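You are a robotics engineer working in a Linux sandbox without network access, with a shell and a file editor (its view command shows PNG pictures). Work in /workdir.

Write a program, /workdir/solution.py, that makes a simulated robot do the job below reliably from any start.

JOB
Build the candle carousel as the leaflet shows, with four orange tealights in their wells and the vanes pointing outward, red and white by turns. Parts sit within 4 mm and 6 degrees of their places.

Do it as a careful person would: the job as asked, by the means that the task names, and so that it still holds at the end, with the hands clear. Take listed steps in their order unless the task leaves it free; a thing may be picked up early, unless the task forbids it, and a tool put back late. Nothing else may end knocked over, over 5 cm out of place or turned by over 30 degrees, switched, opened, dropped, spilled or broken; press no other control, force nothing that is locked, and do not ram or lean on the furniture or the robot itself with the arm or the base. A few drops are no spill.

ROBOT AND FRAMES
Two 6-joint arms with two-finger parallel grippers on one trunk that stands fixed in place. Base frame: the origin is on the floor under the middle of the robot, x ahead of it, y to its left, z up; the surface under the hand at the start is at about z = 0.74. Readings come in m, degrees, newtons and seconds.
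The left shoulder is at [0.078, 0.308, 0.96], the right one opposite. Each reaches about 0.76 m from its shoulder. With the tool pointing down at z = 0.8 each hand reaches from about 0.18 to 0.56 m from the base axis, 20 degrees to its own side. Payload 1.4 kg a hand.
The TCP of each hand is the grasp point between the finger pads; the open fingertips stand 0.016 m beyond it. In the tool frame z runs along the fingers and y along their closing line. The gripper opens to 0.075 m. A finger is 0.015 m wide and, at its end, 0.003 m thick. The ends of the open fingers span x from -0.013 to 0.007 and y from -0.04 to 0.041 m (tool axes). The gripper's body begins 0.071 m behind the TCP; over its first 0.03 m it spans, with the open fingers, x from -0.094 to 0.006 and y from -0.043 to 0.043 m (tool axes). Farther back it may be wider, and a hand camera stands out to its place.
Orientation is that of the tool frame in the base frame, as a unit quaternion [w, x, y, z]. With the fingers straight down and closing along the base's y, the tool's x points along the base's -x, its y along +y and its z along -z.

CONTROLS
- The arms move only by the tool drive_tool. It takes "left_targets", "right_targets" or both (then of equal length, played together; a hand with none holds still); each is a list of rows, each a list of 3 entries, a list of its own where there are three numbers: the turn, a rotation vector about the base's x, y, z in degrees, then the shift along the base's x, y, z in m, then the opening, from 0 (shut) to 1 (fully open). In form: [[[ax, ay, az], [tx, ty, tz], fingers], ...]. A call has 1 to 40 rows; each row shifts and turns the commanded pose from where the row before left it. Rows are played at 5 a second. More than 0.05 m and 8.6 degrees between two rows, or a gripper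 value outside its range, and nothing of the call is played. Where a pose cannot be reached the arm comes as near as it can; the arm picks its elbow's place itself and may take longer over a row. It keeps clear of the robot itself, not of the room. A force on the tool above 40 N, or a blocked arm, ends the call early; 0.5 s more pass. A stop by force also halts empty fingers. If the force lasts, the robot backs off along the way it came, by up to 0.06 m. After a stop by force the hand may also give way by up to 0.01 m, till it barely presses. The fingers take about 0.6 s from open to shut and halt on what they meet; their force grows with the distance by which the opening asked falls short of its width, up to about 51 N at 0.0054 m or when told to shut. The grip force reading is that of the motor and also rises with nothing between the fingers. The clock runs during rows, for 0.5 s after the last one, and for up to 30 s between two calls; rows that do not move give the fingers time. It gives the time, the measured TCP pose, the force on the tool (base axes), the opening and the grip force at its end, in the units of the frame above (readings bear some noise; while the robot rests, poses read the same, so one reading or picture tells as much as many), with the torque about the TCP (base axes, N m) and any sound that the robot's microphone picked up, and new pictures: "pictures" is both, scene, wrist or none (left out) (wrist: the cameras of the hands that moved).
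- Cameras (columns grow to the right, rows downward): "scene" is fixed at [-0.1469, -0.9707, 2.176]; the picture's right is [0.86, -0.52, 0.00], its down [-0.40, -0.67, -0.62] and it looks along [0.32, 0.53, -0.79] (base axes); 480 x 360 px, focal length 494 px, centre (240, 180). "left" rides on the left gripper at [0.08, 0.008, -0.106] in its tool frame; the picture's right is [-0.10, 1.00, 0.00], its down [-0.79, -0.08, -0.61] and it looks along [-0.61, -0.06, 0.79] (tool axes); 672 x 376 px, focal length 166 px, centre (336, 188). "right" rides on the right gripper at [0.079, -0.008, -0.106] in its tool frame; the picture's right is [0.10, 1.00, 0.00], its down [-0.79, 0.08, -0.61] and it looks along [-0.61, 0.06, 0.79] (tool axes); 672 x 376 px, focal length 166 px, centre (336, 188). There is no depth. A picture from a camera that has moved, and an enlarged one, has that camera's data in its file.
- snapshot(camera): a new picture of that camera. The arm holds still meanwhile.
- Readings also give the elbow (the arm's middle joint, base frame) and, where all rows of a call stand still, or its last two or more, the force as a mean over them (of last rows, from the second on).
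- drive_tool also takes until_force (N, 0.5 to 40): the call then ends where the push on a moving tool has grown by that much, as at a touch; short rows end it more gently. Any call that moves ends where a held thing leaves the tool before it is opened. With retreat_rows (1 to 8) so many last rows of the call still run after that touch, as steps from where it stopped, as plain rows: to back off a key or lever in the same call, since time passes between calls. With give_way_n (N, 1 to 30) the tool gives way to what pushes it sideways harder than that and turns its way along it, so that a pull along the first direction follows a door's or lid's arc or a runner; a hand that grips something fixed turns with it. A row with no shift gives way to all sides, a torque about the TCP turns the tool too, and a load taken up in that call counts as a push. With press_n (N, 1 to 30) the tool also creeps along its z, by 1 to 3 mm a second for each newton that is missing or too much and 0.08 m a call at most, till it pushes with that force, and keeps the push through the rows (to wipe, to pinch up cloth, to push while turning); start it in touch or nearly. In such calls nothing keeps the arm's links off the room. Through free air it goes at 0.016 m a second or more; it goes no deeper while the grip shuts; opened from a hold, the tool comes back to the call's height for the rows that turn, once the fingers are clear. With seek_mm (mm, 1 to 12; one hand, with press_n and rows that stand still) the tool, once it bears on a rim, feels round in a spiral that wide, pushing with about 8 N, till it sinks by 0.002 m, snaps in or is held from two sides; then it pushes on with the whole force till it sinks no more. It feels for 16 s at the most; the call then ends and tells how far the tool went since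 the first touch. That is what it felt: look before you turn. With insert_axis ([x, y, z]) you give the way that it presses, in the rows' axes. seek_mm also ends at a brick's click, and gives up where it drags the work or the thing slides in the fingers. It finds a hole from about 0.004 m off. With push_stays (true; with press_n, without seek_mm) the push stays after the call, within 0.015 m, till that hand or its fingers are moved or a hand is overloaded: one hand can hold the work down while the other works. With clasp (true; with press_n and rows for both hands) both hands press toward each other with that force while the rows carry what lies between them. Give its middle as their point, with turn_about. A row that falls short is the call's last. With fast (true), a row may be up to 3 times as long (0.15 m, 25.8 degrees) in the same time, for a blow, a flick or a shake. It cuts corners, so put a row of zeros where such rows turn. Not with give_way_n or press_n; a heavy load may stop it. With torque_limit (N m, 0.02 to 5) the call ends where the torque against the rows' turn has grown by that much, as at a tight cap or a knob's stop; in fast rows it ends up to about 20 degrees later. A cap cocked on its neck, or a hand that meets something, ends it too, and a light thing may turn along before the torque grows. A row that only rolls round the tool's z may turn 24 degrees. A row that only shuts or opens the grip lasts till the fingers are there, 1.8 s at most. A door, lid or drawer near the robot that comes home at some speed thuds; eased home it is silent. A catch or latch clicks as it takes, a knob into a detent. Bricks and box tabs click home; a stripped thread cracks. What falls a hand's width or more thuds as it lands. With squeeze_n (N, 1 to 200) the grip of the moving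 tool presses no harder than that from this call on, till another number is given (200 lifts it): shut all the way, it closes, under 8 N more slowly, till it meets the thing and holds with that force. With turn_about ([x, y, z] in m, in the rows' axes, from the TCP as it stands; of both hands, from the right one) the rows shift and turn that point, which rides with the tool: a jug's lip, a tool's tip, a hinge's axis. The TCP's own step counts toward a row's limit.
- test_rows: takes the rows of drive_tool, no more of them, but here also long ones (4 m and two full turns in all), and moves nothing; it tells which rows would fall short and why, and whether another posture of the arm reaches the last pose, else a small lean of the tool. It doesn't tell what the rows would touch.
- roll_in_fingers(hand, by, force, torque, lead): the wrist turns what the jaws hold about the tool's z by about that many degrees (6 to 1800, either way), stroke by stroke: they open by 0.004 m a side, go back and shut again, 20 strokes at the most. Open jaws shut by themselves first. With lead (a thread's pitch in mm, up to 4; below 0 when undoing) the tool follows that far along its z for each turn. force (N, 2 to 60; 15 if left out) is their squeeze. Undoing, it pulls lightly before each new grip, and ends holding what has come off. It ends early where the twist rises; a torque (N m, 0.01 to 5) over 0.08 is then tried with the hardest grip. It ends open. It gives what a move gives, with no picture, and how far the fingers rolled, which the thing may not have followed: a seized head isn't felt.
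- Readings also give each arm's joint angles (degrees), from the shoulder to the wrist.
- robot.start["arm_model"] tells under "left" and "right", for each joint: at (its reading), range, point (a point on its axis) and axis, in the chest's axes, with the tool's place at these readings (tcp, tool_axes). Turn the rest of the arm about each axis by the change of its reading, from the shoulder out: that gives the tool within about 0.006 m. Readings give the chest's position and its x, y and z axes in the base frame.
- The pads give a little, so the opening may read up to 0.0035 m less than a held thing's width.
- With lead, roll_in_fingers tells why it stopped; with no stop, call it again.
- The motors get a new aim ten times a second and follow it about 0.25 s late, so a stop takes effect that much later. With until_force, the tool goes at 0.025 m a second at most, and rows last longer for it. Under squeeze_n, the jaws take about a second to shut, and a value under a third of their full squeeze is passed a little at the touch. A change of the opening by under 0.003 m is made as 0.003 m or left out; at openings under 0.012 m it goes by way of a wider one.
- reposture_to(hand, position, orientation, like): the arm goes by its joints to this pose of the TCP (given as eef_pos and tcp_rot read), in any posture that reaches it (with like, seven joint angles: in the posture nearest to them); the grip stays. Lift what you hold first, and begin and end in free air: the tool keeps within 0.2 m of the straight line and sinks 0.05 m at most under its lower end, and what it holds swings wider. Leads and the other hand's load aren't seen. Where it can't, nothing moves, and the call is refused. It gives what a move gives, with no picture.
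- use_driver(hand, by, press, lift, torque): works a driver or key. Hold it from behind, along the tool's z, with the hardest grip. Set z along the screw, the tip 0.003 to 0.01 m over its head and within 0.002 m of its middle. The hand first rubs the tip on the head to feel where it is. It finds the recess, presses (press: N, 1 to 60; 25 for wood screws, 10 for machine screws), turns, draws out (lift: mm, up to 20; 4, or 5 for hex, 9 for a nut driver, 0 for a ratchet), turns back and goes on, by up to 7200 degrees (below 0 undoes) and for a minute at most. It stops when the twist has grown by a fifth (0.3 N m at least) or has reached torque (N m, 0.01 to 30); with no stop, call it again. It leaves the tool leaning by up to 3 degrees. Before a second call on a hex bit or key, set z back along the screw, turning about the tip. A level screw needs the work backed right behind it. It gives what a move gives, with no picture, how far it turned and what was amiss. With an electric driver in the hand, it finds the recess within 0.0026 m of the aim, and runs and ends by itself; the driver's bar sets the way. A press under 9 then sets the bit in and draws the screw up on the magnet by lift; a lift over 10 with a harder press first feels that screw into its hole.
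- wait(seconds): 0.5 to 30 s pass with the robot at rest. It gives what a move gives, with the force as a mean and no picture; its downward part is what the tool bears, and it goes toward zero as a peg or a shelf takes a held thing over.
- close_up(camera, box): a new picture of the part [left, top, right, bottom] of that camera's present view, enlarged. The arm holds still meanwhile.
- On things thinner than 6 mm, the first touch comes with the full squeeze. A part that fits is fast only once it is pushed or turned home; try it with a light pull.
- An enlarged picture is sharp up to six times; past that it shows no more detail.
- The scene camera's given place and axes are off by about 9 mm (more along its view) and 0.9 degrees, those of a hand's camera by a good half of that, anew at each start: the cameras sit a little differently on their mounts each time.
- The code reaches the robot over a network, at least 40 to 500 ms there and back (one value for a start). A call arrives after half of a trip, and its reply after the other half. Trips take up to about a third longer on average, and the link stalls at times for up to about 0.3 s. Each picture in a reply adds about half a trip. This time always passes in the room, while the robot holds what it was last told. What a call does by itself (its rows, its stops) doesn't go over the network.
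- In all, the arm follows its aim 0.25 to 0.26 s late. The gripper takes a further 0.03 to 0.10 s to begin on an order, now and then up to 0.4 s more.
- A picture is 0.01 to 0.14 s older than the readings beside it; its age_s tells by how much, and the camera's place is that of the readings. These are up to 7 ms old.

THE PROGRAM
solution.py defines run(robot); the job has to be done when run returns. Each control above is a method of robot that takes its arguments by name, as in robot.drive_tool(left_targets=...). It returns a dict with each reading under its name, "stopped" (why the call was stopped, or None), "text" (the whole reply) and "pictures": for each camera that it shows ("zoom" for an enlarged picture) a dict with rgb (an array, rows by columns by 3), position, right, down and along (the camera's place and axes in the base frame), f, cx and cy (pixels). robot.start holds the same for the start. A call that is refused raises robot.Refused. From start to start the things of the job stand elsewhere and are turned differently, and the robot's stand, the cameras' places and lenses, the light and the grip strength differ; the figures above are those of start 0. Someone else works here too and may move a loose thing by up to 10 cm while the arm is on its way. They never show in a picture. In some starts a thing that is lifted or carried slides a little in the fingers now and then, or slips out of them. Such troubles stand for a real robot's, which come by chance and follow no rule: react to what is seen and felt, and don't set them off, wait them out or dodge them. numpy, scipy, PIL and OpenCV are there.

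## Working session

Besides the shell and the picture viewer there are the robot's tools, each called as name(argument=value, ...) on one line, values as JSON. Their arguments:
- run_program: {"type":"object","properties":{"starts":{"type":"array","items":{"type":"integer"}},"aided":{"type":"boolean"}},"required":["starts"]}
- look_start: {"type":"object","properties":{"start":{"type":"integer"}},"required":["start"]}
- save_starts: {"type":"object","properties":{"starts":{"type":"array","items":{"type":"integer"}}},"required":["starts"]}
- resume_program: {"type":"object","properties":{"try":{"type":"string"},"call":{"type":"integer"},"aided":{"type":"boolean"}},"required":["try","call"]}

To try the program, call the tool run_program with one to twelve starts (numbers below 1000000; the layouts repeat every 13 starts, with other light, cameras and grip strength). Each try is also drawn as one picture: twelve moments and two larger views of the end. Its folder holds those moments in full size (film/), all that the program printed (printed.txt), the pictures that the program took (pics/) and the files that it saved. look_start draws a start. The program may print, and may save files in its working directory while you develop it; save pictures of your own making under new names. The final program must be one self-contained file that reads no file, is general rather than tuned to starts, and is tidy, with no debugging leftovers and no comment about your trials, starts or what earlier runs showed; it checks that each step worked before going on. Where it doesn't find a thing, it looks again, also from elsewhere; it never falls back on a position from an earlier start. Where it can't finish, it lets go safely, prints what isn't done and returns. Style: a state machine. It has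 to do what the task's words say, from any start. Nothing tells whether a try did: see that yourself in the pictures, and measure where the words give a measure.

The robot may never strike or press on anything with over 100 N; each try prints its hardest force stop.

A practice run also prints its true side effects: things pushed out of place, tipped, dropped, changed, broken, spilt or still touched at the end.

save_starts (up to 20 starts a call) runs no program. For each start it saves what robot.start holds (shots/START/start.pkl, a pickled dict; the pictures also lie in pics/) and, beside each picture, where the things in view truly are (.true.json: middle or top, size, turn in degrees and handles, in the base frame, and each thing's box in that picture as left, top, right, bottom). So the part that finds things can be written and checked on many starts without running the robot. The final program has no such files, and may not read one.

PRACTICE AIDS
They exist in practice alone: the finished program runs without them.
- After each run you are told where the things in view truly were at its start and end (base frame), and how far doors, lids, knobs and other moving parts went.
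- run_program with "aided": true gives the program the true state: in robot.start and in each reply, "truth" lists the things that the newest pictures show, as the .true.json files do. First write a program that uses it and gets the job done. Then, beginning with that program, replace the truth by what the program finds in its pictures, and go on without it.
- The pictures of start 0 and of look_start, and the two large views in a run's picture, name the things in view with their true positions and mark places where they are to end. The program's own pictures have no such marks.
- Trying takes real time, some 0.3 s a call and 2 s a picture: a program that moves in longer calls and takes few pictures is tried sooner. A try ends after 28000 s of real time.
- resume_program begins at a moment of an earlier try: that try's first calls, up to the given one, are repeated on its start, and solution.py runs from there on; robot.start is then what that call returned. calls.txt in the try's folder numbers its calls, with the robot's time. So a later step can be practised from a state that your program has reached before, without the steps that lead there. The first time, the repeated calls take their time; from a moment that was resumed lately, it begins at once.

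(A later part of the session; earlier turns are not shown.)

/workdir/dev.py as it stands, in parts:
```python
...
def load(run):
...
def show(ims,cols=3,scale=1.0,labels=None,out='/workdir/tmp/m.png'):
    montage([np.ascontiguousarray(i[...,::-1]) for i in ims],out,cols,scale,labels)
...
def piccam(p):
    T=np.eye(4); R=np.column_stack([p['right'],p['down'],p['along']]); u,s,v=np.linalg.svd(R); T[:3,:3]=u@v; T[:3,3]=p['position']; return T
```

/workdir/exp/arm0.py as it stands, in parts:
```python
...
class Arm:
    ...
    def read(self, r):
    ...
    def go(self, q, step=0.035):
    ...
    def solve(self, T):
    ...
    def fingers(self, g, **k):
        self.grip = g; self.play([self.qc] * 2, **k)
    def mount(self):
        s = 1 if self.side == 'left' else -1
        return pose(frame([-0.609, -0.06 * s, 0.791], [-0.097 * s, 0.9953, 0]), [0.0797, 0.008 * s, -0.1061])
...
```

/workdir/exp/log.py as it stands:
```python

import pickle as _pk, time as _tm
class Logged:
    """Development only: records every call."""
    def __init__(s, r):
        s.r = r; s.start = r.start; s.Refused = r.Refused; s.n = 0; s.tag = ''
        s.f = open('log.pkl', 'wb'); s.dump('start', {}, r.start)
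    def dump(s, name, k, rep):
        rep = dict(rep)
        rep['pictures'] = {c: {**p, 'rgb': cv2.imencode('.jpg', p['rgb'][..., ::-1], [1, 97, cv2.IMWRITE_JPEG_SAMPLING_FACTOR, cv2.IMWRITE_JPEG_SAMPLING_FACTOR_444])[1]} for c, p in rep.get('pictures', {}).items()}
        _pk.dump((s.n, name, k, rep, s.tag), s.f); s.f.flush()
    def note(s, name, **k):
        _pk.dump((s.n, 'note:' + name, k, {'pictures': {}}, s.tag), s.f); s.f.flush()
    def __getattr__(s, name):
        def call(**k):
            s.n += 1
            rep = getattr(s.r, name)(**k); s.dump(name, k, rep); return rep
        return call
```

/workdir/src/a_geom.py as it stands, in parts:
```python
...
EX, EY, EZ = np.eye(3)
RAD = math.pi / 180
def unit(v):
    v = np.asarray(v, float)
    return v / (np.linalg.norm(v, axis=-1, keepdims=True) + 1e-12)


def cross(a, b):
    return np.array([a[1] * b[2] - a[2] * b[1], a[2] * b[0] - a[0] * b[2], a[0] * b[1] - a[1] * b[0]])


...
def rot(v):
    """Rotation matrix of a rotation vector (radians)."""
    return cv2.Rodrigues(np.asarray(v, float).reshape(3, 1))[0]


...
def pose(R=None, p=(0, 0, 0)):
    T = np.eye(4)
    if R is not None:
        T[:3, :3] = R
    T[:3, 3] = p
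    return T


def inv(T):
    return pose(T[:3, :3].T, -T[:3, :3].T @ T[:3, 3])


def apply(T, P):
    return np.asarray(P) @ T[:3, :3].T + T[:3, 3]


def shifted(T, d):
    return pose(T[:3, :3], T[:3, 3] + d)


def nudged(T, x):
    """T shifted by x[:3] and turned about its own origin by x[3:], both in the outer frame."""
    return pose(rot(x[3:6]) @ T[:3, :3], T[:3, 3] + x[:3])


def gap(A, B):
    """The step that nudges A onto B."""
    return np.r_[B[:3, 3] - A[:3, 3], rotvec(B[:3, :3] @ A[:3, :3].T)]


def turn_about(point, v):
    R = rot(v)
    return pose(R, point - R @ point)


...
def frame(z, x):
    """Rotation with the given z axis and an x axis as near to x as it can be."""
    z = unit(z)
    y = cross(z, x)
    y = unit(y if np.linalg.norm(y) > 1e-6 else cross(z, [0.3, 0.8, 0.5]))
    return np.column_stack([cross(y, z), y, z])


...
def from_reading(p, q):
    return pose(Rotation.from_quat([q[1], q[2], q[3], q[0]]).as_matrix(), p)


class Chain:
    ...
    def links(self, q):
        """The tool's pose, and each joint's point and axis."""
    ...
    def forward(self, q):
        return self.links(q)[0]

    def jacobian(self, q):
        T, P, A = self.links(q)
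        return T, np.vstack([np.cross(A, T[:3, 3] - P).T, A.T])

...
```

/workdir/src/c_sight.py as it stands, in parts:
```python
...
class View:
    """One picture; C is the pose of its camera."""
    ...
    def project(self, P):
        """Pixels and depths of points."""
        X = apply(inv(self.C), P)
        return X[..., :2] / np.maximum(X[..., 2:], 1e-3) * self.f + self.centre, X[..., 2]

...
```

View /workdir/tmp/m.png

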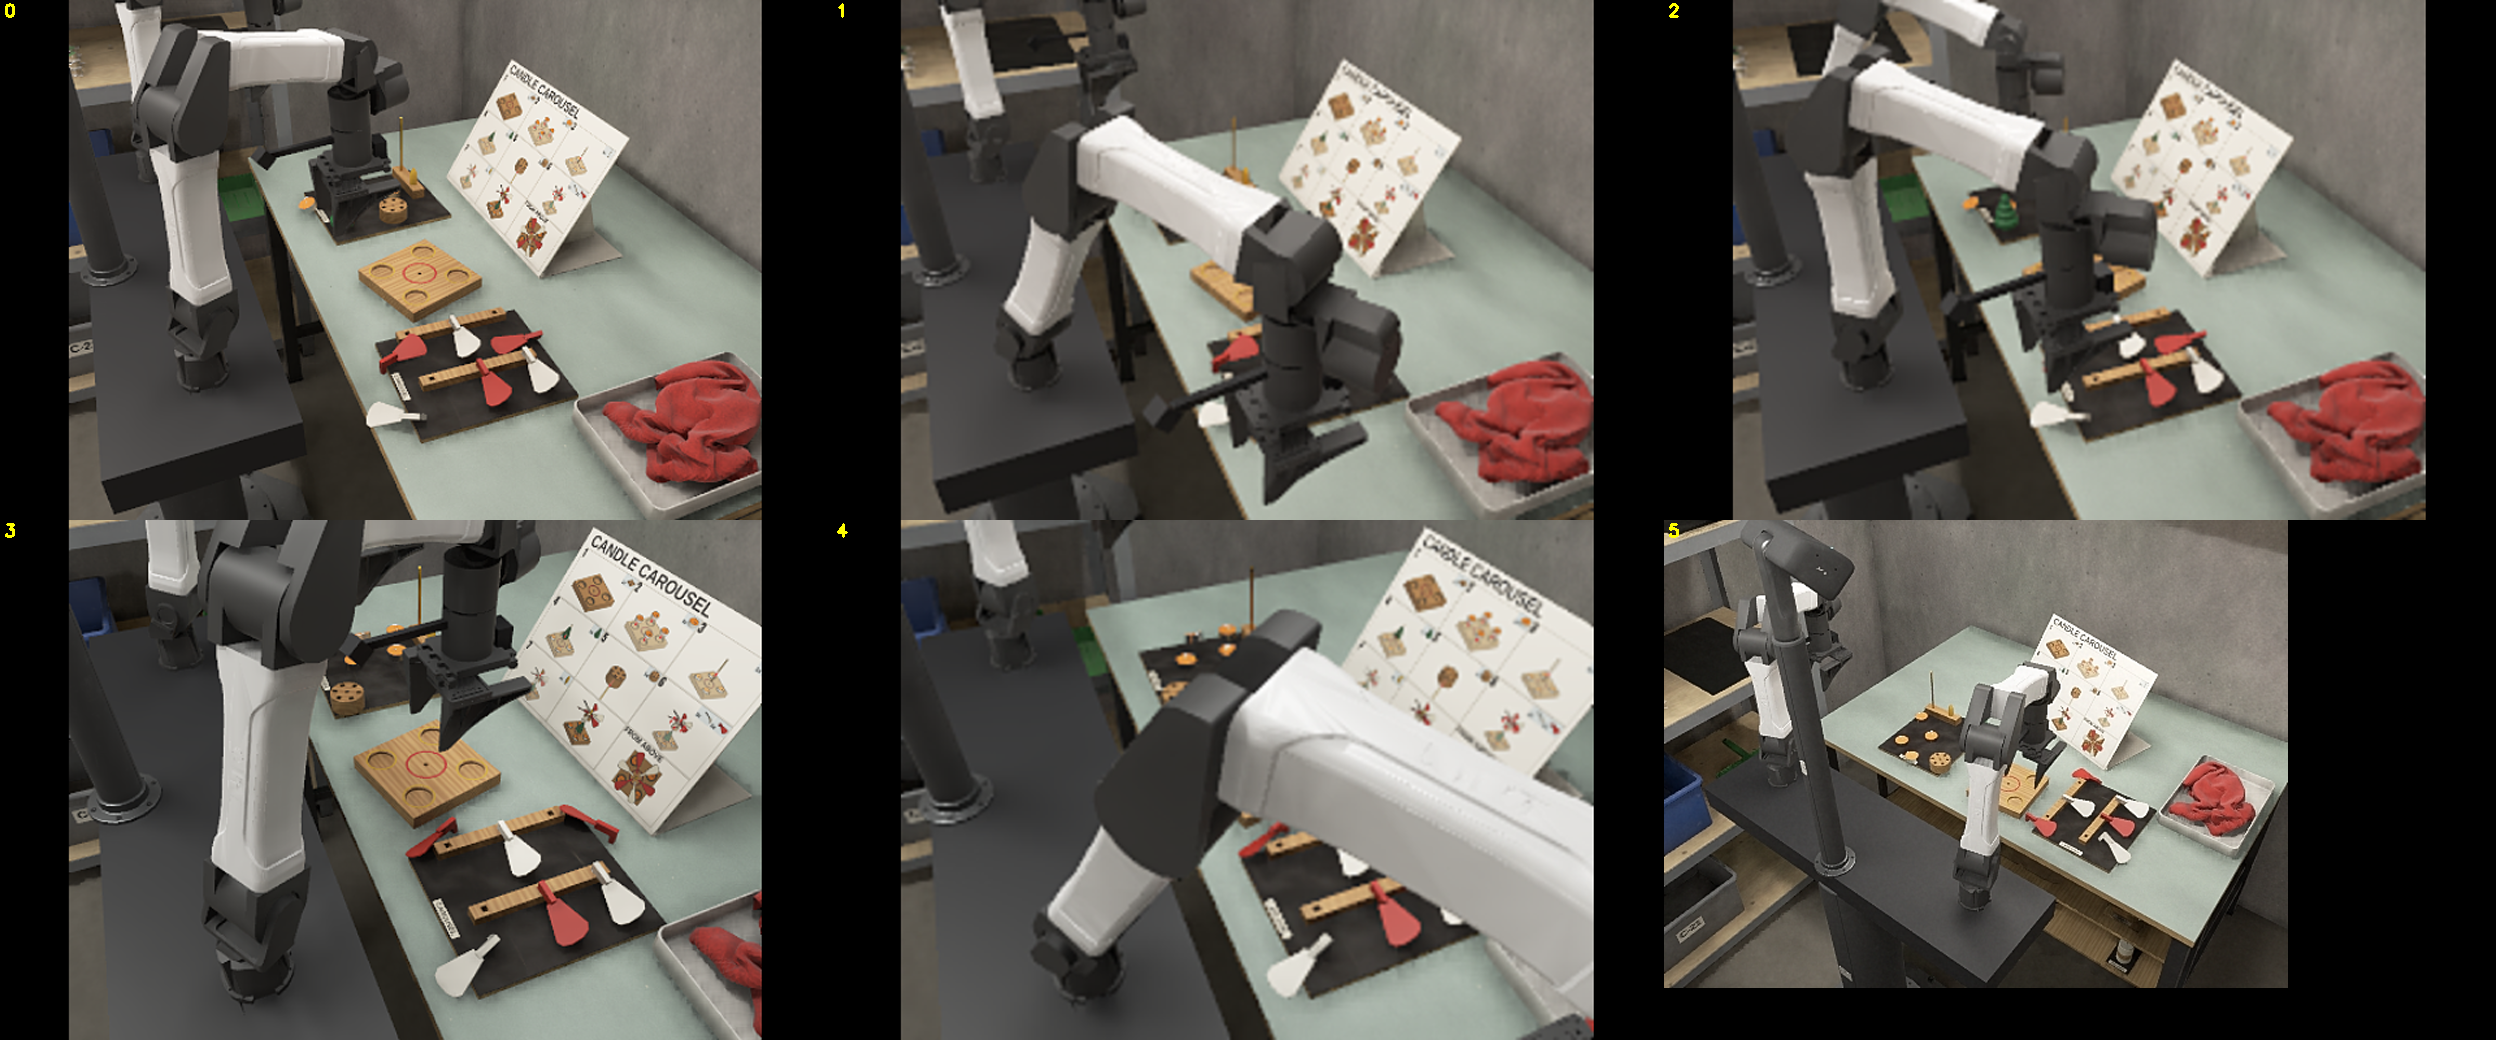

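```bash
cd /workdir; cat > py <<'E'
#!/bin/bash
cd /workdir; PYTHONPATH=/workdir:$PYTHONPATH OMP_NUM_THREADS=1 OPENBLAS_NUM_THREADS=1 python3 "$@"
E
chmod +x py; time ./py tmp/k1.py
```

```text
runs/007_start6 56 [0.87 0.87 0.87 0.85 0.8  0.85 0.86 0.86 0.85 0.9  0.84 0.89 0.89 0.86 0.85 0.85 0.88 0.88 0.86 0.86 0.81 0.87 0.86 0.88 0.84 0.84 0.84 0.88 0.85 0.83 0.92 0.84 0.88 0.88 0.9  0.89 0.87 0.85 0.85
 0.89 0.87 0.87 0.89 0.88 0.89 0.85 0.83 0.81 0.83 0.91 0.9  0.91 0.9  0.89 0.85 0.21]
runs/007_start2 56 [0.85 0.86 0.85 0.87 0.86 0.88 0.88 0.87 0.89 0.91 0.15 0.91 0.83 0.87 0.88 0.89 0.12 0.84 0.82 0.89 0.87 0.86 0.83 0.84 0.83 0.82 0.86 0.82 0.87 0.88 0.9  0.9  0.9  0.86 0.87 0.85 0.89 0.83 0.9
 0.89 0.85 0.89 0.89 0.89 0.91 0.86 0.91 0.89 0.86 0.89 0.9  0.89 0.83 0.87 0.9  0.88]
runs/007_start13 49 [0.87 0.91 0.87 0.66 0.15 0.88 0.91 0.88 0.87 0.94 0.85 0.67 0.65 0.67 0.88 0.27 0.67 0.76 0.81 0.89 0.86 0.87 0.88 0.85 0.89 0.87 0.84 0.84 0.86 0.87 0.82 0.87 0.86 0.83 0.87 0.88 0.87 0.86 0.9
 0.9  0.9  0.87 0.84 0.85 0.85 0.83 0.8  0.82 0.89]
[50.26 32.   28.14 24.7  21.5   2.95  0.    0.    0.  ] 
 sd [0.01 0.02 0.02 0.01 0.02 0.04 1.   1.   1.  ] rms 0.317
[50.26 31.97 28.19 24.67 21.56  2.95  0.    0.    0.  ] 
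 sd [0.01 0.02 0.02 0.01 0.02 0.04 1.   1.   1.  ] rms 0.25
[1.   1.   1.   1.   0.95 1.   0.95 0.95 1.   0.95 1.   0.98 0.98 0.95 0.93 0.94 0.99 0.99 0.94 1.   1.   1.   1.   1.   0.95 0.91 0.94 1.   1.   1.   0.99 0.98 0.93 0.99 1.   0.99 0.93 0.94 1.
 0.99 1.   1.   1.   0.99 0.99 1.   0.93 0.91 0.95 0.99 0.99 0.99 0.93 0.95 0.94 0.2 ]
[0.96 0.94 0.93 0.92 0.94 0.98 0.99 0.98 0.96 0.98 0.15 0.99 0.92 0.98 0.99 0.98 0.12 0.93 0.93 0.95 0.99 1.   0.99 0.99 1.   0.92 0.93 0.89 0.92 1.   0.94 0.95 1.   0.96 0.95 0.95 0.95 0.94 1.
 0.93 0.96 0.95 0.94 0.94 0.99 1.   0.99 0.99 0.97 1.   1.   1.   0.89 0.93 1.   1.  ]
[0.94 0.98 0.97 0.89 0.17 0.97 0.99 1.   0.93 0.94 0.92 1.   1.   1.   0.98 0.24 1.   0.98 0.99 0.95 0.93 0.94 0.99 0.91 0.95 0.94 0.94 0.95 0.95 0.99 0.97 1.   0.92 1.   0.99 0.99 0.98 1.   0.98
 0.95 1.   1.   0.94 0.94 0.95 1.   0.9  1.   0.99]
real	0m31.556s
user	0m28.765s
sys	0m0.896s
```

View /workdir/tmp/m.png

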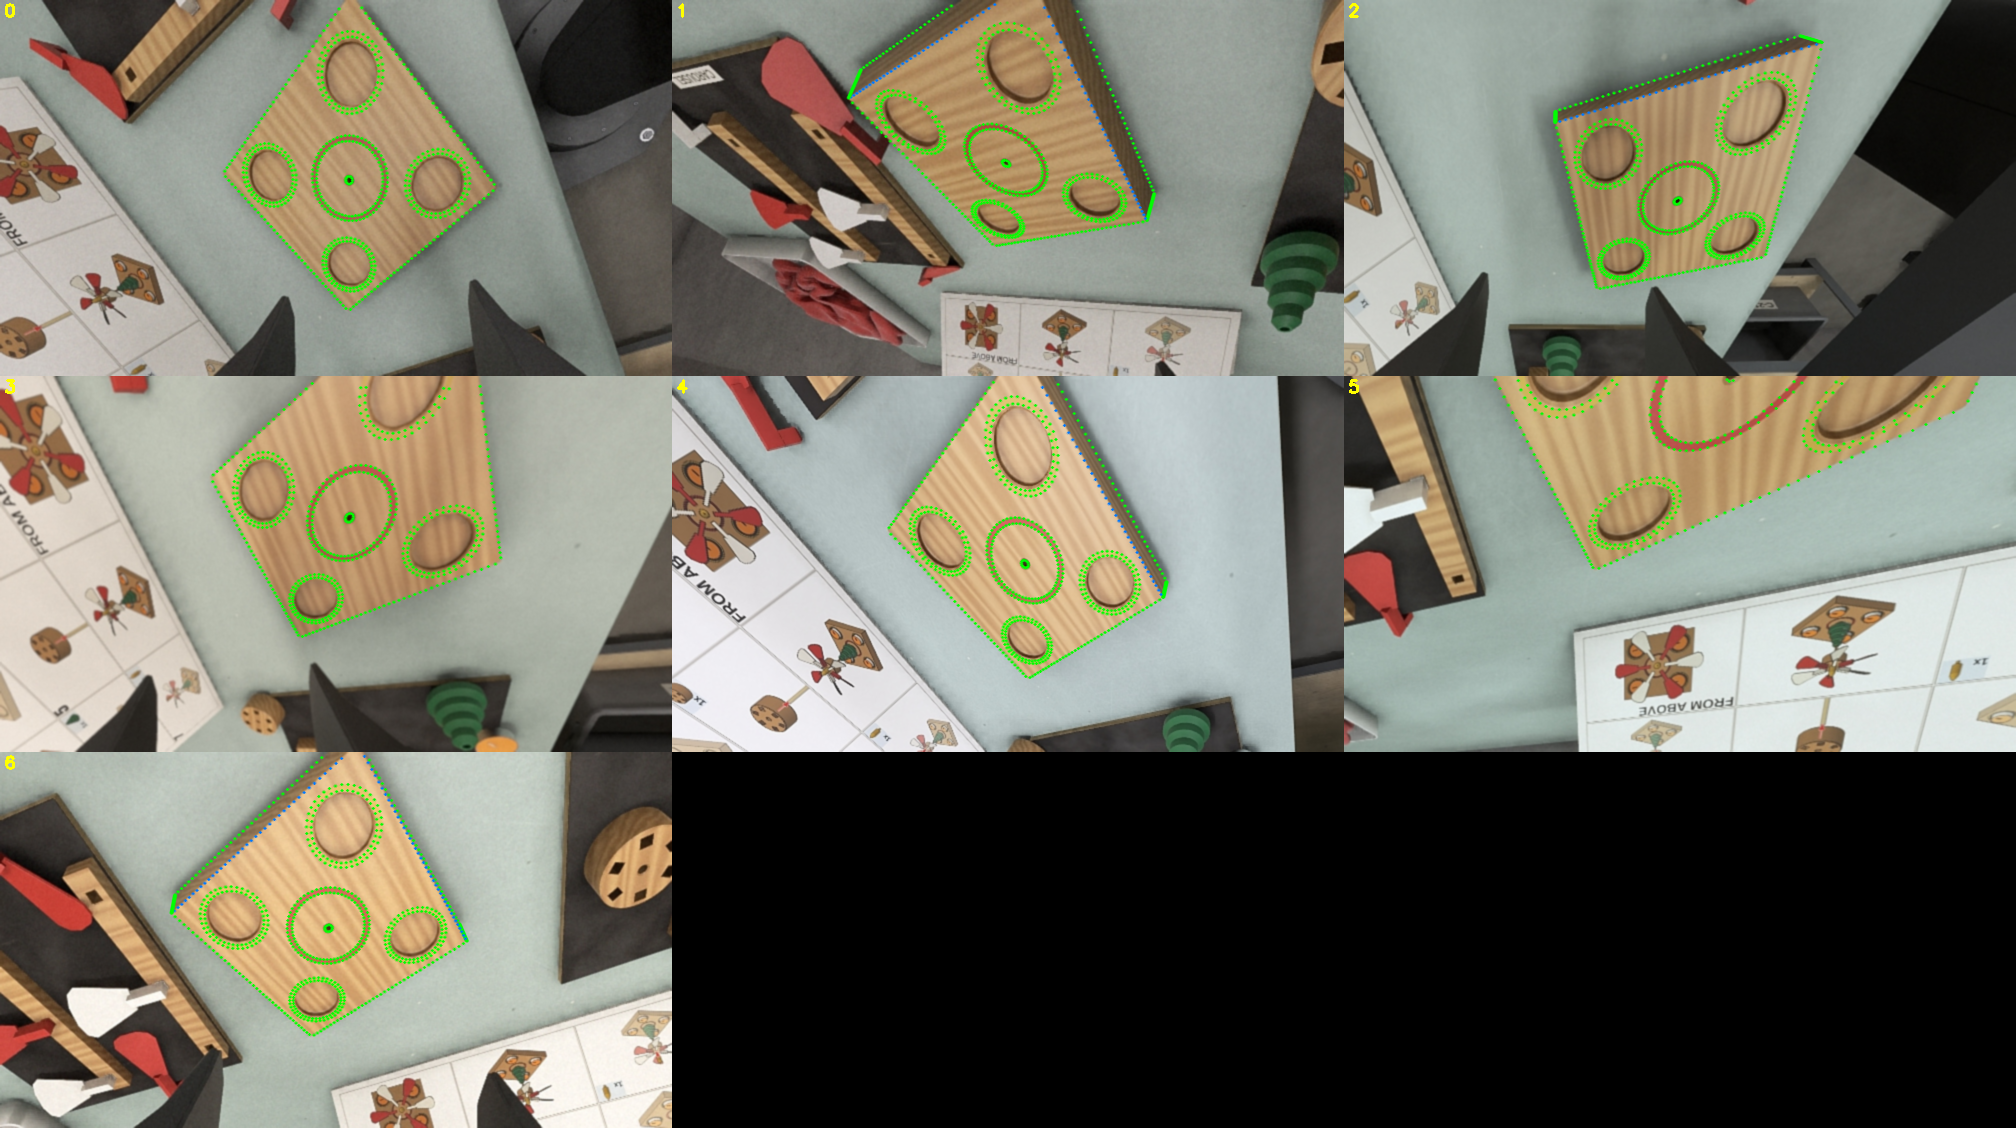

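```bash
cd /workdir; cat > tmp/k2.py <<'E'
exec(open('tmp/calib.py').read()); exec(open('exp/arm0.py').read())
np.set_printoptions(precision=2)
D=pickle.load(open('tmp/kin.pkl','rb'))
class R_: pass
sets=[]
for run,(st,B,rec) in D.items():
    r_=R_(); r_.start=st
    for side in('left','right'):
        a=Arm(r_,side); rows=[]
        for s,last,C,T,info,sup in rec:
            if s!=side or sup<0.85: continue
            a.read(last)
            # camera in base-plate frame
            rows.append((a.q.copy(),a.T.copy(),inv(T)@C,C))
        sets.append((run,side,a,B,rows))
if __name__=='__main__':
  for run,side,a,B,rows in sets[:2]:
    print(run,side)
    for q,T,Cb,C in rows:
        Tt=B@Cb@inv(a.mount()); g=gap(T,Tt)
        print((q/RAD).round(0),'dp',g[:3]*1e3,'dr',g[3:]/RAD,'tool dr',T[:3,:3].T@g[3:]/RAD)
E
./py tmp/k2.py | head -32
```

```text
runs/007_start6 left
[ 23.   9. 109.  53.  74.  90.] dp [ 0.8  -2.89  1.05] dr [ 0.98 -3.71 -0.16] tool dr [ 2.78 -2.29  1.35]
[  7.   1. 101.  71.  77.  53.] dp [-1.2  -1.33  1.54] dr [ 1.77 -2.65 -1.11] tool dr [ 0.49 -2.76  1.87]
[ 44.  43.  52.  79. 100.  73.] dp [ -2.45 -11.96   1.51] dr [ 0.3  -3.29 -0.75] tool dr [ 1.46 -2.99  0.63]
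[57. 27. 74. 69. 86. -2.] dp [ -4.93 -10.19  -0.07] dr [-0.02 -3.5  -0.44] tool dr [-2.87 -1.76  1.06]
[42. 42. 42. 87. 76. 27.] dp [ -4.21 -10.02  -0.14] dr [ 0.4  -3.48 -0.55] tool dr [-1.33 -2.92  1.51]
[20. 16. 85. 74. 81. 61.] dp [-0.29 -5.13  1.02] dr [ 1.18 -3.14 -0.79] tool dr [ 1.06 -2.98  1.38]
[20. 16. 87. 74. 81. 62.] dp [-0.31 -3.61 -0.44] dr [ 1.27 -3.31 -0.93] tool dr [ 1.13 -3.16  1.48]
[19. 16. 85. 74. 80. 60.] dp [ 0.45 -2.94  0.85] dr [ 0.86 -3.44 -0.52] tool dr [ 1.45 -3.06  1.19]
[35. 38. 61. 74. 89. 37.] dp [-1.54 -8.02  0.89] dr [ 0.45 -3.31 -0.6 ] tool dr [-0.27 -3.25  0.94]
[-11. -20. 142.  42.  54.  36.] dp [-3.47  2.18  1.61] dr [ 2.59 -2.42 -0.4 ] tool dr [-0.48 -2.54  2.46]
[ 17. -11. 129.  33.  73. 106.] dp [-0.45  0.26  4.85] dr [ 1.08 -3.51  0.63] tool dr [ 3.24 -1.28  1.32]
[10. 17. 93. 65. 72. 22.] dp [-1.93 -2.6   0.44] dr [ 1.85 -3.18 -0.84] tool dr [-1.22 -3.03  1.89]
[ 46.   5. 104.  50.  95.  64.] dp [-1.91 -9.38  4.78] dr [ 0.07 -3.38  0.07] tool dr [ 1.11 -3.13  0.62]
[ -4.  -7. 122.  53.  71.  17.] dp [-2.1   0.58  1.72] dr [ 2.21 -2.66 -0.64] tool dr [-1.07 -2.75  1.91]
[ -3.  -8. 122.  54.  71.  17.] dp [-2.35  0.86  1.44] dr [ 2.34 -2.46 -0.58] tool dr [-1.33 -2.62  1.8 ]
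[ -4.  -7. 122.  53.  70.  15.] dp [-1.91  1.88  1.67] dr [ 2.32 -2.71 -0.41] tool dr [-1.31 -2.85  1.74]
[ 14.   1. 104.  71.  66.  93.] dp [ 0.09 -0.08 -0.89] dr [ 1.43 -3.62 -0.3 ] tool dr [ 2.84 -2.1   1.67]
[ 22.  36.  70.  62.  59. -32.] dp [-2.07 -2.69  0.21] dr [ 1.64 -3.27 -0.36] tool dr [-3.09  0.04  2.  ]
[ 19.  -5. 116.  38.  76. -22.] dp [-4.01 -4.18  6.29] dr [ 1.44 -3.16  0.14] tool dr [-2.79 -1.21  1.68]
[ 43.  30.  74.  67.  71. -61.] dp [-3.31 -4.99  1.6 ] dr [ 0.53 -3.74 -0.35] tool dr [-3.1   1.55  1.54]
[ 42.  27.  69.  68.  86. -28.] dp [-6.05 -9.12  2.9 ] dr [ 0.67 -3.25 -0.42] tool dr [-3.05 -0.48  1.29]
[ 5. 38. 74. 73. 63. 58.] dp [-0.   -2.7  -2.91] dr [ 1.93 -3.38 -1.04] tool dr [ 0.86 -3.26  2.21]
[ 5. 39. 74. 73. 63. 58.] dp [-1.6  -2.44 -3.89] dr [ 1.96 -2.82 -1.03] tool dr [ 0.5  -2.98  1.92]
[ 5. 39. 74. 72. 62. 57.] dp [ 0.54 -0.7  -3.25] dr [ 1.88 -3.33 -0.88] tool dr [ 0.85 -3.22  2.07]
[ 14.   7. 107.  55.  87.  21.] dp [-0.36 -2.51  2.31] dr [ 1.45 -3.05 -0.36] tool dr [-1.01 -3.12  0.87]
[ 27. -30. 141.  28.  81.  23.] dp [-2.61 -3.59  8.09] dr [ 0.81 -3.39  0.89] tool dr [-1.14 -3.18  1.24]
[ 27.  -4. 103.  65.  62. -69.] dp [-4.67 -2.79  3.6 ] dr [ 1.62 -3.7  -0.25] tool dr [-2.66  2.1   2.21]
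[ -7.   5. 107.  64.  56.  89.] dp [-2.38  0.91 -0.6 ] dr [ 2.54 -2.79 -0.65] tool dr [ 2.06 -2.19  2.36]
runs/007_start6 right
[33. 36. 65. 72. 80. 48.] dp [-1.5  -9.31  0.3 ] dr [-0.36  1.2   1.93] tool dr [ 0.73  1.43 -1.64]
[22. 21. 78. 77. 82. 99.] dp [-5.86  0.12  1.25] dr [0.32 1.23 2.12] tool dr [ 1.41  0.68 -1.91]
```

```bash
cd /workdir; cat > tmp/k3.py <<'E'
exec(open('tmp/k2.py').read().split("if __name__")[0])
def grav(ch,q):
    T,P,A=ch.links(q)
    # masses: upper arm, forearm, wrist, wrist2, hand
    coms=[(1,1.24,(P[1]+P[2])/2),(2,0.85,(P[2]+P[3])/2),(3,0.46,(P[3]+P[4])/2),(4,0.35,P[5]),(5,0.6,apply(T,[-0.044,0,-0.09]))]
    return np.array([sum(m*9.81*A[j]@cross(c-P[j],-EZ) for k,m,c in coms if k>=j) for j in range(6)])
def model(x,parts,ch,q,g,M):
    i=0;dq=np.zeros(6);pre=np.eye(4)
    def take(n):
        nonlocal i; i+=n; return x[i-n:i]
    m=take(6); b=take(3)
    if 'off' in parts: dq+=take(6)*RAD
    if 'flex' in parts: dq[1:5]+=take(4)*g[1:5]*RAD
    if 'lash' in parts: dq[2:5]+=take(3)*np.tanh(g[2:5]/0.05)*RAD
    if 'gain' in parts: dq+=take(6)*(q-[0.3,0.3,1.5,1,1.5,0])*RAD
    if 'root' in parts:
        r=take(3); pre=turn_about(ch.points[0],np.r_[r[:2],0]*RAD)@pose(None,[0,0,r[2]*1e-3])
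    T=ch.forward(q+dq)
    if 'len' in parts:
        _,P,A=ch.links(q+dq); l=take(2)*1e-3; T=shifted(T,l[0]*unit(P[2]-P[1])+l[1]*unit(P[3]-P[2]))
    if 'lin' in parts:
        W=take(36).reshape(6,6); T=nudged(T,W@(q-[0.3,0.3,1.5,1,1.5,0])*np.r_[[1e-3]*3,[RAD]*3])
    return pre@T@pose(rot(m[3:]*RAD),m[:3]*1e-3),b
N={'off':6,'flex':4,'lash':3,'gain':6,'root':3,'len':2,'lin':36}
for parts in [['off'],['off','flex'],['off','flex','lash'],['off','flex','lash','root'],['off','flex','lash','gain'],['off','flex','lash','root','len','gain'],['off','flex','lash','lin']]:
    print(parts)
    for run,side,a,B,rows in sets:
        ch=a.chain; M=a.mount(); G=[grav(ch,r[0]) for r in rows]
        def res(x,raw=False):
            out=[]
            for (q,T,Cb,C),g in zip(rows,G):
                Tm,b=model(x,parts,ch,q,g,M)
                Bb=nudged(B,np.r_[b[:2]*1e-3,0,0,0,b[2]*RAD])
                e=gap(Tm,Bb@Cb@inv(M)); out.append(np.r_[e[:3]*1e3,e[3:]/RAD*4])
            if raw: return np.array(out)
            return np.r_[np.ravel(out),x*0.03,x[6:9]*2]
        r=least_squares(res,np.zeros(9+sum(N[p] for p in parts)),loss='soft_l1',max_nfev=15)
        e=res(r.x,True)
        print('  ',run[-2:],side[0],'rms mm',np.sqrt((e[:,:3]**2).mean(0)),'deg',np.sqrt((e[:,3:]**2).mean(0))/4, r.x[np.r_[0:6,9:len(r.x)]] if parts in(['off','flex','lash'],['off']) else '')
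E
time ./py tmp/k3.py
```

```text
['off']
   t6 l rms mm [0.92 0.98 0.88] deg [0.21 0.18 0.19] [ 0.32 -2.22 -2.72  0.27  0.29  1.17  1.09  0.14 -0.19 -2.47  2.57  0.52]
   t6 r rms mm [1.   1.02 0.71] deg [0.16 0.16 0.19] [ 2.58 -3.47 -2.69  0.11  0.24  0.14 -0.65  0.54 -0.16  1.08 -0.74 -2.5 ]
   t2 l rms mm [1.13 1.08 1.77] deg [0.32 0.23 0.26] [-2.81  0.08 -1.34  0.83 -0.35  0.45  0.51 -0.25  0.87 -3.49  0.96 -0.47]
   t2 r rms mm [1.12 0.9  0.62] deg [0.14 0.12 0.21] [-1.05 -2.35  3.75  0.2   0.58 -0.73  0.62  0.1   0.01  0.08  1.68 -2.53]
   13 l rms mm [1.63 1.59 3.03] deg [0.42 0.33 0.2 ] [ 3.09 -4.07 -4.57  0.92  0.21  1.78  0.42 -0.29  1.03 -2.86 -0.08  1.34]
   13 r rms mm [0.97 0.9  1.79] deg [0.34 0.21 0.2 ] [-8.45 -2.95  8.2  -0.06 -0.08 -0.07  0.06 -0.08  0.13 -1.95 -0.01 -2.31]
['off', 'flex']
   t6 l rms mm [0.93 0.94 0.74] deg [0.18 0.19 0.19] 
   t6 r rms mm [0.93 0.97 0.74] deg [0.15 0.14 0.19] 
   t2 l rms mm [1.27 1.07 1.59] deg [0.21 0.18 0.26] 
   t2 r rms mm [0.89 0.91 0.63] deg [0.12 0.11 0.21] 
   13 l rms mm [1.63 1.6  3.04] deg [0.45 0.34 0.2 ] 
   13 r rms mm [0.95 1.02 1.79] deg [0.25 0.19 0.21] 
['off', 'flex', 'lash']
   t6 l rms mm [0.84 0.91 0.74] deg [0.19 0.18 0.19] [ 0.03 -2.13 -2.98  0.23  0.32  1.02  1.23 -0.66 -0.66 -2.74  2.67  0.58  0.07  0.32 -0.33 -0.49 -0.66  0.24  0.04]
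   t6 r rms mm [0.93 0.98 0.74] deg [0.15 0.13 0.19] [ 2.46 -3.41 -2.3   0.09  0.23  0.14 -0.61  0.19 -0.18 -0.58 -0.71 -2.46  0.03  0.06  0.4   0.15 -0.18  1.57 -0.02]
   t2 l rms mm [1.24 0.99 1.58] deg [0.22 0.19 0.25] [-3.01  0.43 -2.01  0.77 -0.3   0.28  0.59 -0.85 -1.77 -8.17  1.11 -0.6   0.07  0.96 -0.55 -2.94 -1.8   4.69  0.25]
   t2 r rms mm [0.75 0.89 0.65] deg [0.11 0.12 0.21] [-1.04 -2.34  4.03  0.17  0.59 -0.69  0.66  0.07 -0.03 -0.12  1.73 -2.49  0.01 -0.    0.33 -0.85 -0.03  0.18  0.09]
   13 l rms mm [1.52 1.61 3.04] deg [0.47 0.32 0.19] [ 3.27 -3.91 -4.14  0.82  0.19  1.67  0.55 -1.54  0.33 -8.15 -0.03  1.32  0.09  0.18 -0.79 -0.42  0.33  5.62  0.16]
   13 r rms mm [0.93 1.   1.82] deg [0.25 0.18 0.2 ] [-8.55 -3.    8.07 -0.12 -0.07 -0.04  0.06 -0.36 -0.83 -1.83  0.02 -2.3   0.05  0.36 -0.14 -1.32 -0.83 -0.1  -0.01]
['off', 'flex', 'lash', 'root']
   t6 l rms mm [0.71 0.93 0.57] deg [0.13 0.14 0.2 ] 
   t6 r rms mm [0.9  0.87 0.61] deg [0.14 0.15 0.18] 
   t2 l rms mm [0.94 0.94 0.62] deg [0.15 0.19 0.24] 
   t2 r rms mm [0.72 0.9  0.63] deg [0.1  0.11 0.2 ] 
   13 l rms mm [1.45 1.49 3.11] deg [0.47 0.32 0.19] 
   13 r rms mm [0.6  0.83 0.48] deg [0.11 0.09 0.19] 
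['off', 'flex', 'lash', 'gain']
   t6 l rms mm [0.86 0.89 0.74] deg [0.18 0.19 0.21] 
   t6 r rms mm [0.94 0.96 0.72] deg [0.15 0.14 0.18] 
   t2 l rms mm [1.18 0.95 1.61] deg [0.2  0.21 0.25] 
   t2 r rms mm [0.74 0.85 0.59] deg [0.12 0.11 0.21] 
   13 l rms mm [1.58 1.47 2.38] deg [0.43 0.32 0.18] 
   13 r rms mm [0.87 1.   1.83] deg [0.25 0.19 0.21] 
['off', 'flex', 'lash', 'root', 'len', 'gain']
   t6 l rms mm [0.64 1.14 0.62] deg [0.12 0.14 0.23] 
   t6 r rms mm [0.82 0.86 0.54] deg [0.12 0.1  0.16] 
   t2 l rms mm [1.03 0.93 0.58] deg [0.15 0.17 0.29] 
   t2 r rms mm [0.65 0.82 0.51] deg [0.09 0.08 0.19] 
   13 l rms mm [1.45 1.32 2.26] deg [0.35 0.28 0.17] 
   13 r rms mm [0.62 0.85 0.47] deg [0.12 0.08 0.19] 
['off', 'flex', 'lash', 'lin']
   t6 l rms mm [0.51 0.82 0.47] deg [0.12 0.13 0.14] 
   t6 r rms mm [0.87 0.88 0.52] deg [0.12 0.09 0.15] 
   t2 l rms mm [0.81 0.86 0.53] deg [0.12 0.15 0.21] 
   t2 r rms mm [0.61 0.76 0.45] deg [0.09 0.08 0.18] 
   13 l rms mm [1.26 1.12 2.89] deg [0.33 0.25 0.16] 
   13 r rms mm [0.6  0.64 0.5 ] deg [0.11 0.11 0.14] 
real	1m16.271s
user	1m13.906s
sys	0m0.109s
```

```bash
cd /workdir; cat > tmp/k4.py <<'E'
exec(open('tmp/k3.py').read().split("N={")[0])
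N={'off':6,'flex':4,'lash':3,'gain':6,'root':3,'len':2,'lin':36}
parts=['off','flex','root']
for run,side,a,B,rows in sets:
    ch=a.chain; M=a.mount(); G=[grav(ch,r[0]) for r in rows]
    # direction of last motion
    L=load(run); prev=None; dirs={}
    for n,name,k,r,t in L:
        if name=='drive_tool' and side+'_targets' in k:
            a.read(r)
            if prev is not None: dirs[tuple(a.q.round(5))]=a.q-prev
            prev=a.q.copy()
    S=[np.clip(dirs[tuple(r[0].round(5))]/RAD,-1,1) for r in rows]
    def res(x,raw=False):
        out=[]
        for (q,T,Cb,C),g,s in zip(rows,G,S):
            Tm,b=model(x,parts,ch,q+x[-6:]*s*RAD,g,M)
            Bb=nudged(B,np.r_[b[:2]*1e-3,0,0,0,b[2]*RAD])
            e=gap(Tm,Bb@Cb@inv(M)); out.append(np.r_[e[:3]*1e3,e[3:]/RAD*4] if raw!=2 else np.linalg.solve(ch.jacobian(q)[1],e)/RAD)
        if raw: return np.array(out)
        return np.r_[np.ravel(out),x*0.3,x[6:9]*2]
    r=least_squares(res,np.zeros(15+sum(N[p] for p in parts)),loss='soft_l1',max_nfev=15)
    e=res(r.x,1)
    print(run[-2:],side[0],'mad mm',np.median(np.abs(e[:,:3]),0)*1.5,'deg',np.median(np.abs(e[:,3:]),0)*1.5/4,'joint',np.median(np.abs(res(r.x,2)),0)*1.5)
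    print('    mount',r.x[:6],'base',r.x[6:9],'off',r.x[9:15],'flex',r.x[15:19],'root',r.x[19:22],'dir',r.x[-6:])
print(np.array(G).min(0),np.array(G).max(0))
print(np.c_[res(r.x,2),np.array(S).round(0)][:14])
E
time ./py tmp/k4.py
```

```text
t6 l mad mm [0.6  0.59 0.53] deg [0.11 0.06 0.09] joint [0.13 0.11 0.22 0.2  0.13 0.16]
    mount [-0.36 -1.89 -3.32  0.17  0.2   0.84] base [ 6.45 -0.75 -0.7 ] off [ 1.24  0.23  0.77 -2.43  2.15  0.45] flex [ 0.05 -0.14  0.35  1.19] root [-0.09 -0.96 -2.19] dir [-0.14 -0.06 -0.06 -0.01 -0.02  0.04]
t6 r mad mm [0.45 0.51 0.48] deg [0.15 0.15 0.07] joint [0.08 0.33 0.58 0.5  0.17 0.1 ]
    mount [ 2.14 -4.   -1.92  0.09  0.22  0.1 ] base [-1.24 -0.7  -0.62] off [-0.78  0.43 -0.33  0.71 -1.   -2.18] flex [0.02 0.08 0.47 0.03] root [-0.25 -0.28  1.69] dir [-0.18 -0.09 -0.02 -0.01 -0.05  0.04]
t2 l mad mm [0.47 0.75 0.41] deg [0.16 0.1  0.16] joint [0.17 0.15 0.26 0.27 0.14 0.28]
    mount [-3.29  0.77 -1.6   0.71 -0.51 -0.06] base [ 6.33 -0.45 -0.89] off [ 0.51  0.06  1.74 -3.24  0.24 -0.51] flex [ 0.09 -0.16  0.22  0.61] root [ 0.04 -1.7  -3.28] dir [-0.12 -0.04 -0.03 -0.01 -0.09  0.13]
t2 r mad mm [0.6  0.34 0.32] deg [0.1  0.09 0.13] joint [0.09 0.19 0.34 0.28 0.08 0.18]
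    mount [-1.29 -2.23  3.22  0.18  0.54 -0.6 ] base [-0.57 -0.29 -0.27] off [ 0.58  0.14  0.23 -0.4   1.61 -2.53] flex [ 0.02 -0.01  0.53 -0.5 ] root [-0.1  -0.08  1.08] dir [-0.16 -0.1  -0.03  0.01 -0.05  0.14]
13 l mad mm [0.87 1.04 0.77] deg [0.16 0.26 0.11] joint [0.12 0.33 0.63 0.71 0.22 0.27]
    mount [ 2.16 -4.32 -4.84  0.56  0.04  1.04] base [ 0.15 -0.38 -0.34] off [ 0.7  -1.22  0.66 -2.15 -0.51  1.06] flex [ 0.13  0.11 -0.09  1.2 ] root [-0.54 -1.34 -7.04] dir [-0.16 -0.05  0.04  0.01 -0.19 -0.03]
13 r mad mm [0.54 0.56 0.43] deg [0.07 0.09 0.08] joint [0.09 0.17 0.23 0.16 0.09 0.13]
    mount [-9.7  -3.47  4.89 -0.02 -0.25  0.34] base [4.27 0.85 0.56] off [ 0.2   0.53  0.76 -2.06 -0.58 -2.36] flex [ 0.04 -0.03 -0.06  0.56] root [-0.01 -1.4  -3.09] dir [-0.15 -0.07 -0.05  0.05 -0.1  -0.03]
[ 0.    2.49  4.31 -0.12 -0.42 -0.  ] [ 0.   10.02  5.43  1.02  0.22  0.  ]
[[-0.19 -0.1   0.23 -0.08 -0.09 -0.19  1.   -0.    1.   -1.   -1.    1.  ]
 [-0.1  -0.4   0.51 -0.27 -0.16 -0.08  1.    1.   -1.    1.    1.   -1.  ]
 [-0.15  0.13 -0.09  0.1  -0.09 -0.2  -1.   -1.    1.   -1.   -1.    1.  ]
 [-0.05  0.13 -0.19  0.22 -0.04 -0.26 -1.    1.   -1.    1.   -1.    1.  ]
 [-0.01 -0.17  0.37 -0.    0.02 -0.03  1.   -1.    1.   -1.    1.    1.  ]
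 [ 0.16  0.07  0.   -0.1   0.09  0.11  1.    1.   -1.    1.    1.   -1.  ]
 [ 0.16  0.07 -0.    0.04  0.08  0.07 -1.   -1.   -1.   -1.   -1.   -1.  ]
 [ 0.03  0.1   0.08 -0.11 -0.01  0.14  1.    1.    1.    1.    1.    1.  ]
 [-0.02 -0.33  0.2  -0.02 -0.04 -0.   -1.   -1.    1.    1.   -0.   -1.  ]
 [-0.13  0.02 -0.09  0.03 -0.13 -0.09 -1.    1.   -1.    1.    1.    1.  ]
 [ 0.05  0.12 -0.21  0.09  0.05 -0.02 -1.   -1.    1.   -1.   -1.    1.  ]
 [ 0.03  0.34 -0.42  0.36  0.06 -0.05  1.   -1.    1.   -1.    1.   -1.  ]
 [-0.14 -0.21  0.41 -0.32 -0.06 -0.22  1.    1.   -1.    1.    1.   -1.  ]
 [-0.05  0.04 -0.17  0.16  0.    0.02 -1.   -1.    1.   -1.   -1.   -1.  ]]
real	0m14.017s
user	0m12.166s
sys	0m0.286s
```

```bash
cd /workdir; cat > exp/e3.py <<'E'

def run(robot):
    robot = Logged(robot)
    R = Arm(robot, 'right')
    S = robot.start['pictures']['scene']; C = pose(np.column_stack([S['right'], S['down'], S['along']]), S['position'])
    p = np.array([0.40, -0.27, 0.90])
    d = unit(p - C[:3, 3]); z = unit(-EZ - d * (-EZ @ d))
    for name, x in (('side', cross(d, z)), ('side2', -cross(d, z)), ('front', -d), ('back', d)):
        T = pose(frame(z, x), p); q = R.solve(T)
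        if q is None: print('no', name); continue
        robot.tag = name
        R.go(q); R.go(q)
        for g in (1, 0.15):
            R.fingers(g)
            for off, zoom in ((-0.1, 1.7), (-0.04, 4.5), (0, 6)):
                X = apply(inv(C), apply(R.T, [-0.02 if off else 0, 0, off])); u, v = X[:2] / X[2] * S['f'] + [240, 180]
                w, h = 240 / zoom, 180 / zoom; u, v = np.clip(u, w, 480 - w), np.clip(v, h, 360 - h)
                robot.close_up(camera='scene', box=[int(round(a)) for a in (u - w, v - h, u + w, v + h)])
E
cat src/a_geom.py exp/log.py exp/arm0.py exp/e3.py > solution.py
```

```text
(no output)
```

run_program(starts=[11], aided=true)

```text
start 11: the program ran to its end; ended at 0 s after 0 calls; force stops 0; side effects: none; picture: runs/008_start11/film.png
truly, at the start (base frame, m): carousel base middle [0.511, 0.042, 0.753], turned -4.0 degrees; spindle middle [0.638, 0.372, 0.826], turned -87.0 degrees; wooden tree middle [0.644, 0.22, 0.787], turned -67.0 degrees; vane hub middle [0.531, 0.189, 0.764], turned -127.0 degrees; finial middle [0.641, 0.302, 0.786], turned -87.0 degrees; orange tealight middle [0.436, 0.378, 0.756], turned -26.0 degrees; orange tealight middle [0.443, 0.24, 0.756], turned -32.0 degrees; orange tealight middle [0.568, 0.393, 0.756], turned 149.0 degrees; orange tealight middle [0.547, 0.298, 0.756], turned 133.0 degrees; red vane middle [0.391, -0.117, 0.752], turned 77.0 degrees; white vane middle [0.514, -0.187, 0.765], turned -90.0 degrees; red vane middle [0.514, -0.299, 0.765], turned -90.0 degrees; white vane middle [0.413, -0.259, 0.762], turned -67.0 degrees; red vane middle [0.656, -0.173, 0.752], turned -32.0 degrees; white vane middle [0.594, -0.299, 0.765], turned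 -90.0 degrees; vane board middle [0.51, -0.245, 0.752], turned -90.0 degrees
truly, at the end (base frame, m): carousel base middle [0.511, 0.042, 0.753], turned -4.0 degrees; spindle middle [0.638, 0.372, 0.826], turned -87.0 degrees; wooden tree middle [0.644, 0.22, 0.787], turned -67.0 degrees; vane hub middle [0.531, 0.189, 0.764], turned -127.0 degrees; finial middle [0.641, 0.302, 0.786], turned -87.0 degrees; orange tealight middle [0.436, 0.378, 0.756], turned -26.0 degrees; orange tealight middle [0.443, 0.24, 0.756], turned -32.0 degrees; orange tealight middle [0.568, 0.393, 0.756], turned 149.0 degrees; orange tealight middle [0.547, 0.298, 0.756], turned 133.0 degrees; red vane middle [0.391, -0.117, 0.752], turned 77.0 degrees; white vane middle [0.514, -0.187, 0.765], turned -90.0 degrees; red vane middle [0.514, -0.299, 0.765], turned -90.0 degrees; white vane middle [0.413, -0.259, 0.762], turned -67.0 degrees; red vane middle [0.656, -0.173, 0.752], turned -32.0 degrees; white vane middle [0.594, -0.299, 0.765], turned -90.0 degrees; vane board middle [0.51, -0.245, 0.752], turned -90.0 degrees
no side
no side2
no front
no back
```

```bash
cd /workdir; cat > tmp/g1.py <<'E'
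exec(open('tmp/calib.py').read())
L=load(sorted(glob.glob('runs/*_start11'))[-1]); ims=[]; lab=[]
for n,name,k,r,t in L:
    if name=='drive_tool': last=r
    if name=='close_up':
        p=r['pictures']['zoom']; v=View(p,piccam(p)); T=from_reading(last['right_eef_pos'],last['right_tcp_rot'])
        im=((p['rgb']/255.)**0.6*255).astype(np.uint8)
        ims.append(im); lab.append(f"{n} {t} mm/px {1e3*v.project(T[:3,3])[1]/v.f:.3f}")
print(lab)
k=[i for i in range(len(ims)) if i%6 in(0,1,4,5)]
show([ims[i] for i in k],4,1.0,[lab[i] for i in k])
E
./py tmp/g1.py
```

```text
[]Traceback (most recent call last):
  File "/workdir/tmp/g1.py", line 11, in <module>
    show([ims[i] for i in k],4,1.0,[lab[i] for i in k])
    ~~~~^^^^^^^^^^^^^^^^^^^^^^^^^^^^^^^^^^^^^^^^^^^^^^^
  File "/workdir/dev.py", line 15, in show
    montage([np.ascontiguousarray(i[...,::-1]) for i in ims],out,cols,scale,labels)
    ~~~~~~~^^^^^^^^^^^^^^^^^^^^^^^^^^^^^^^^^^^^^^^^^^^^^^^^^^^^^^^^^^^^^^^^^^^^^^^^
  File "/workdir/tools_montage.py", line 5, in montage
    h=max(i.shape[0] for i in ims);w=max(i.shape[1] for i in ims)
ValueError: max() iterable argument is empty
```

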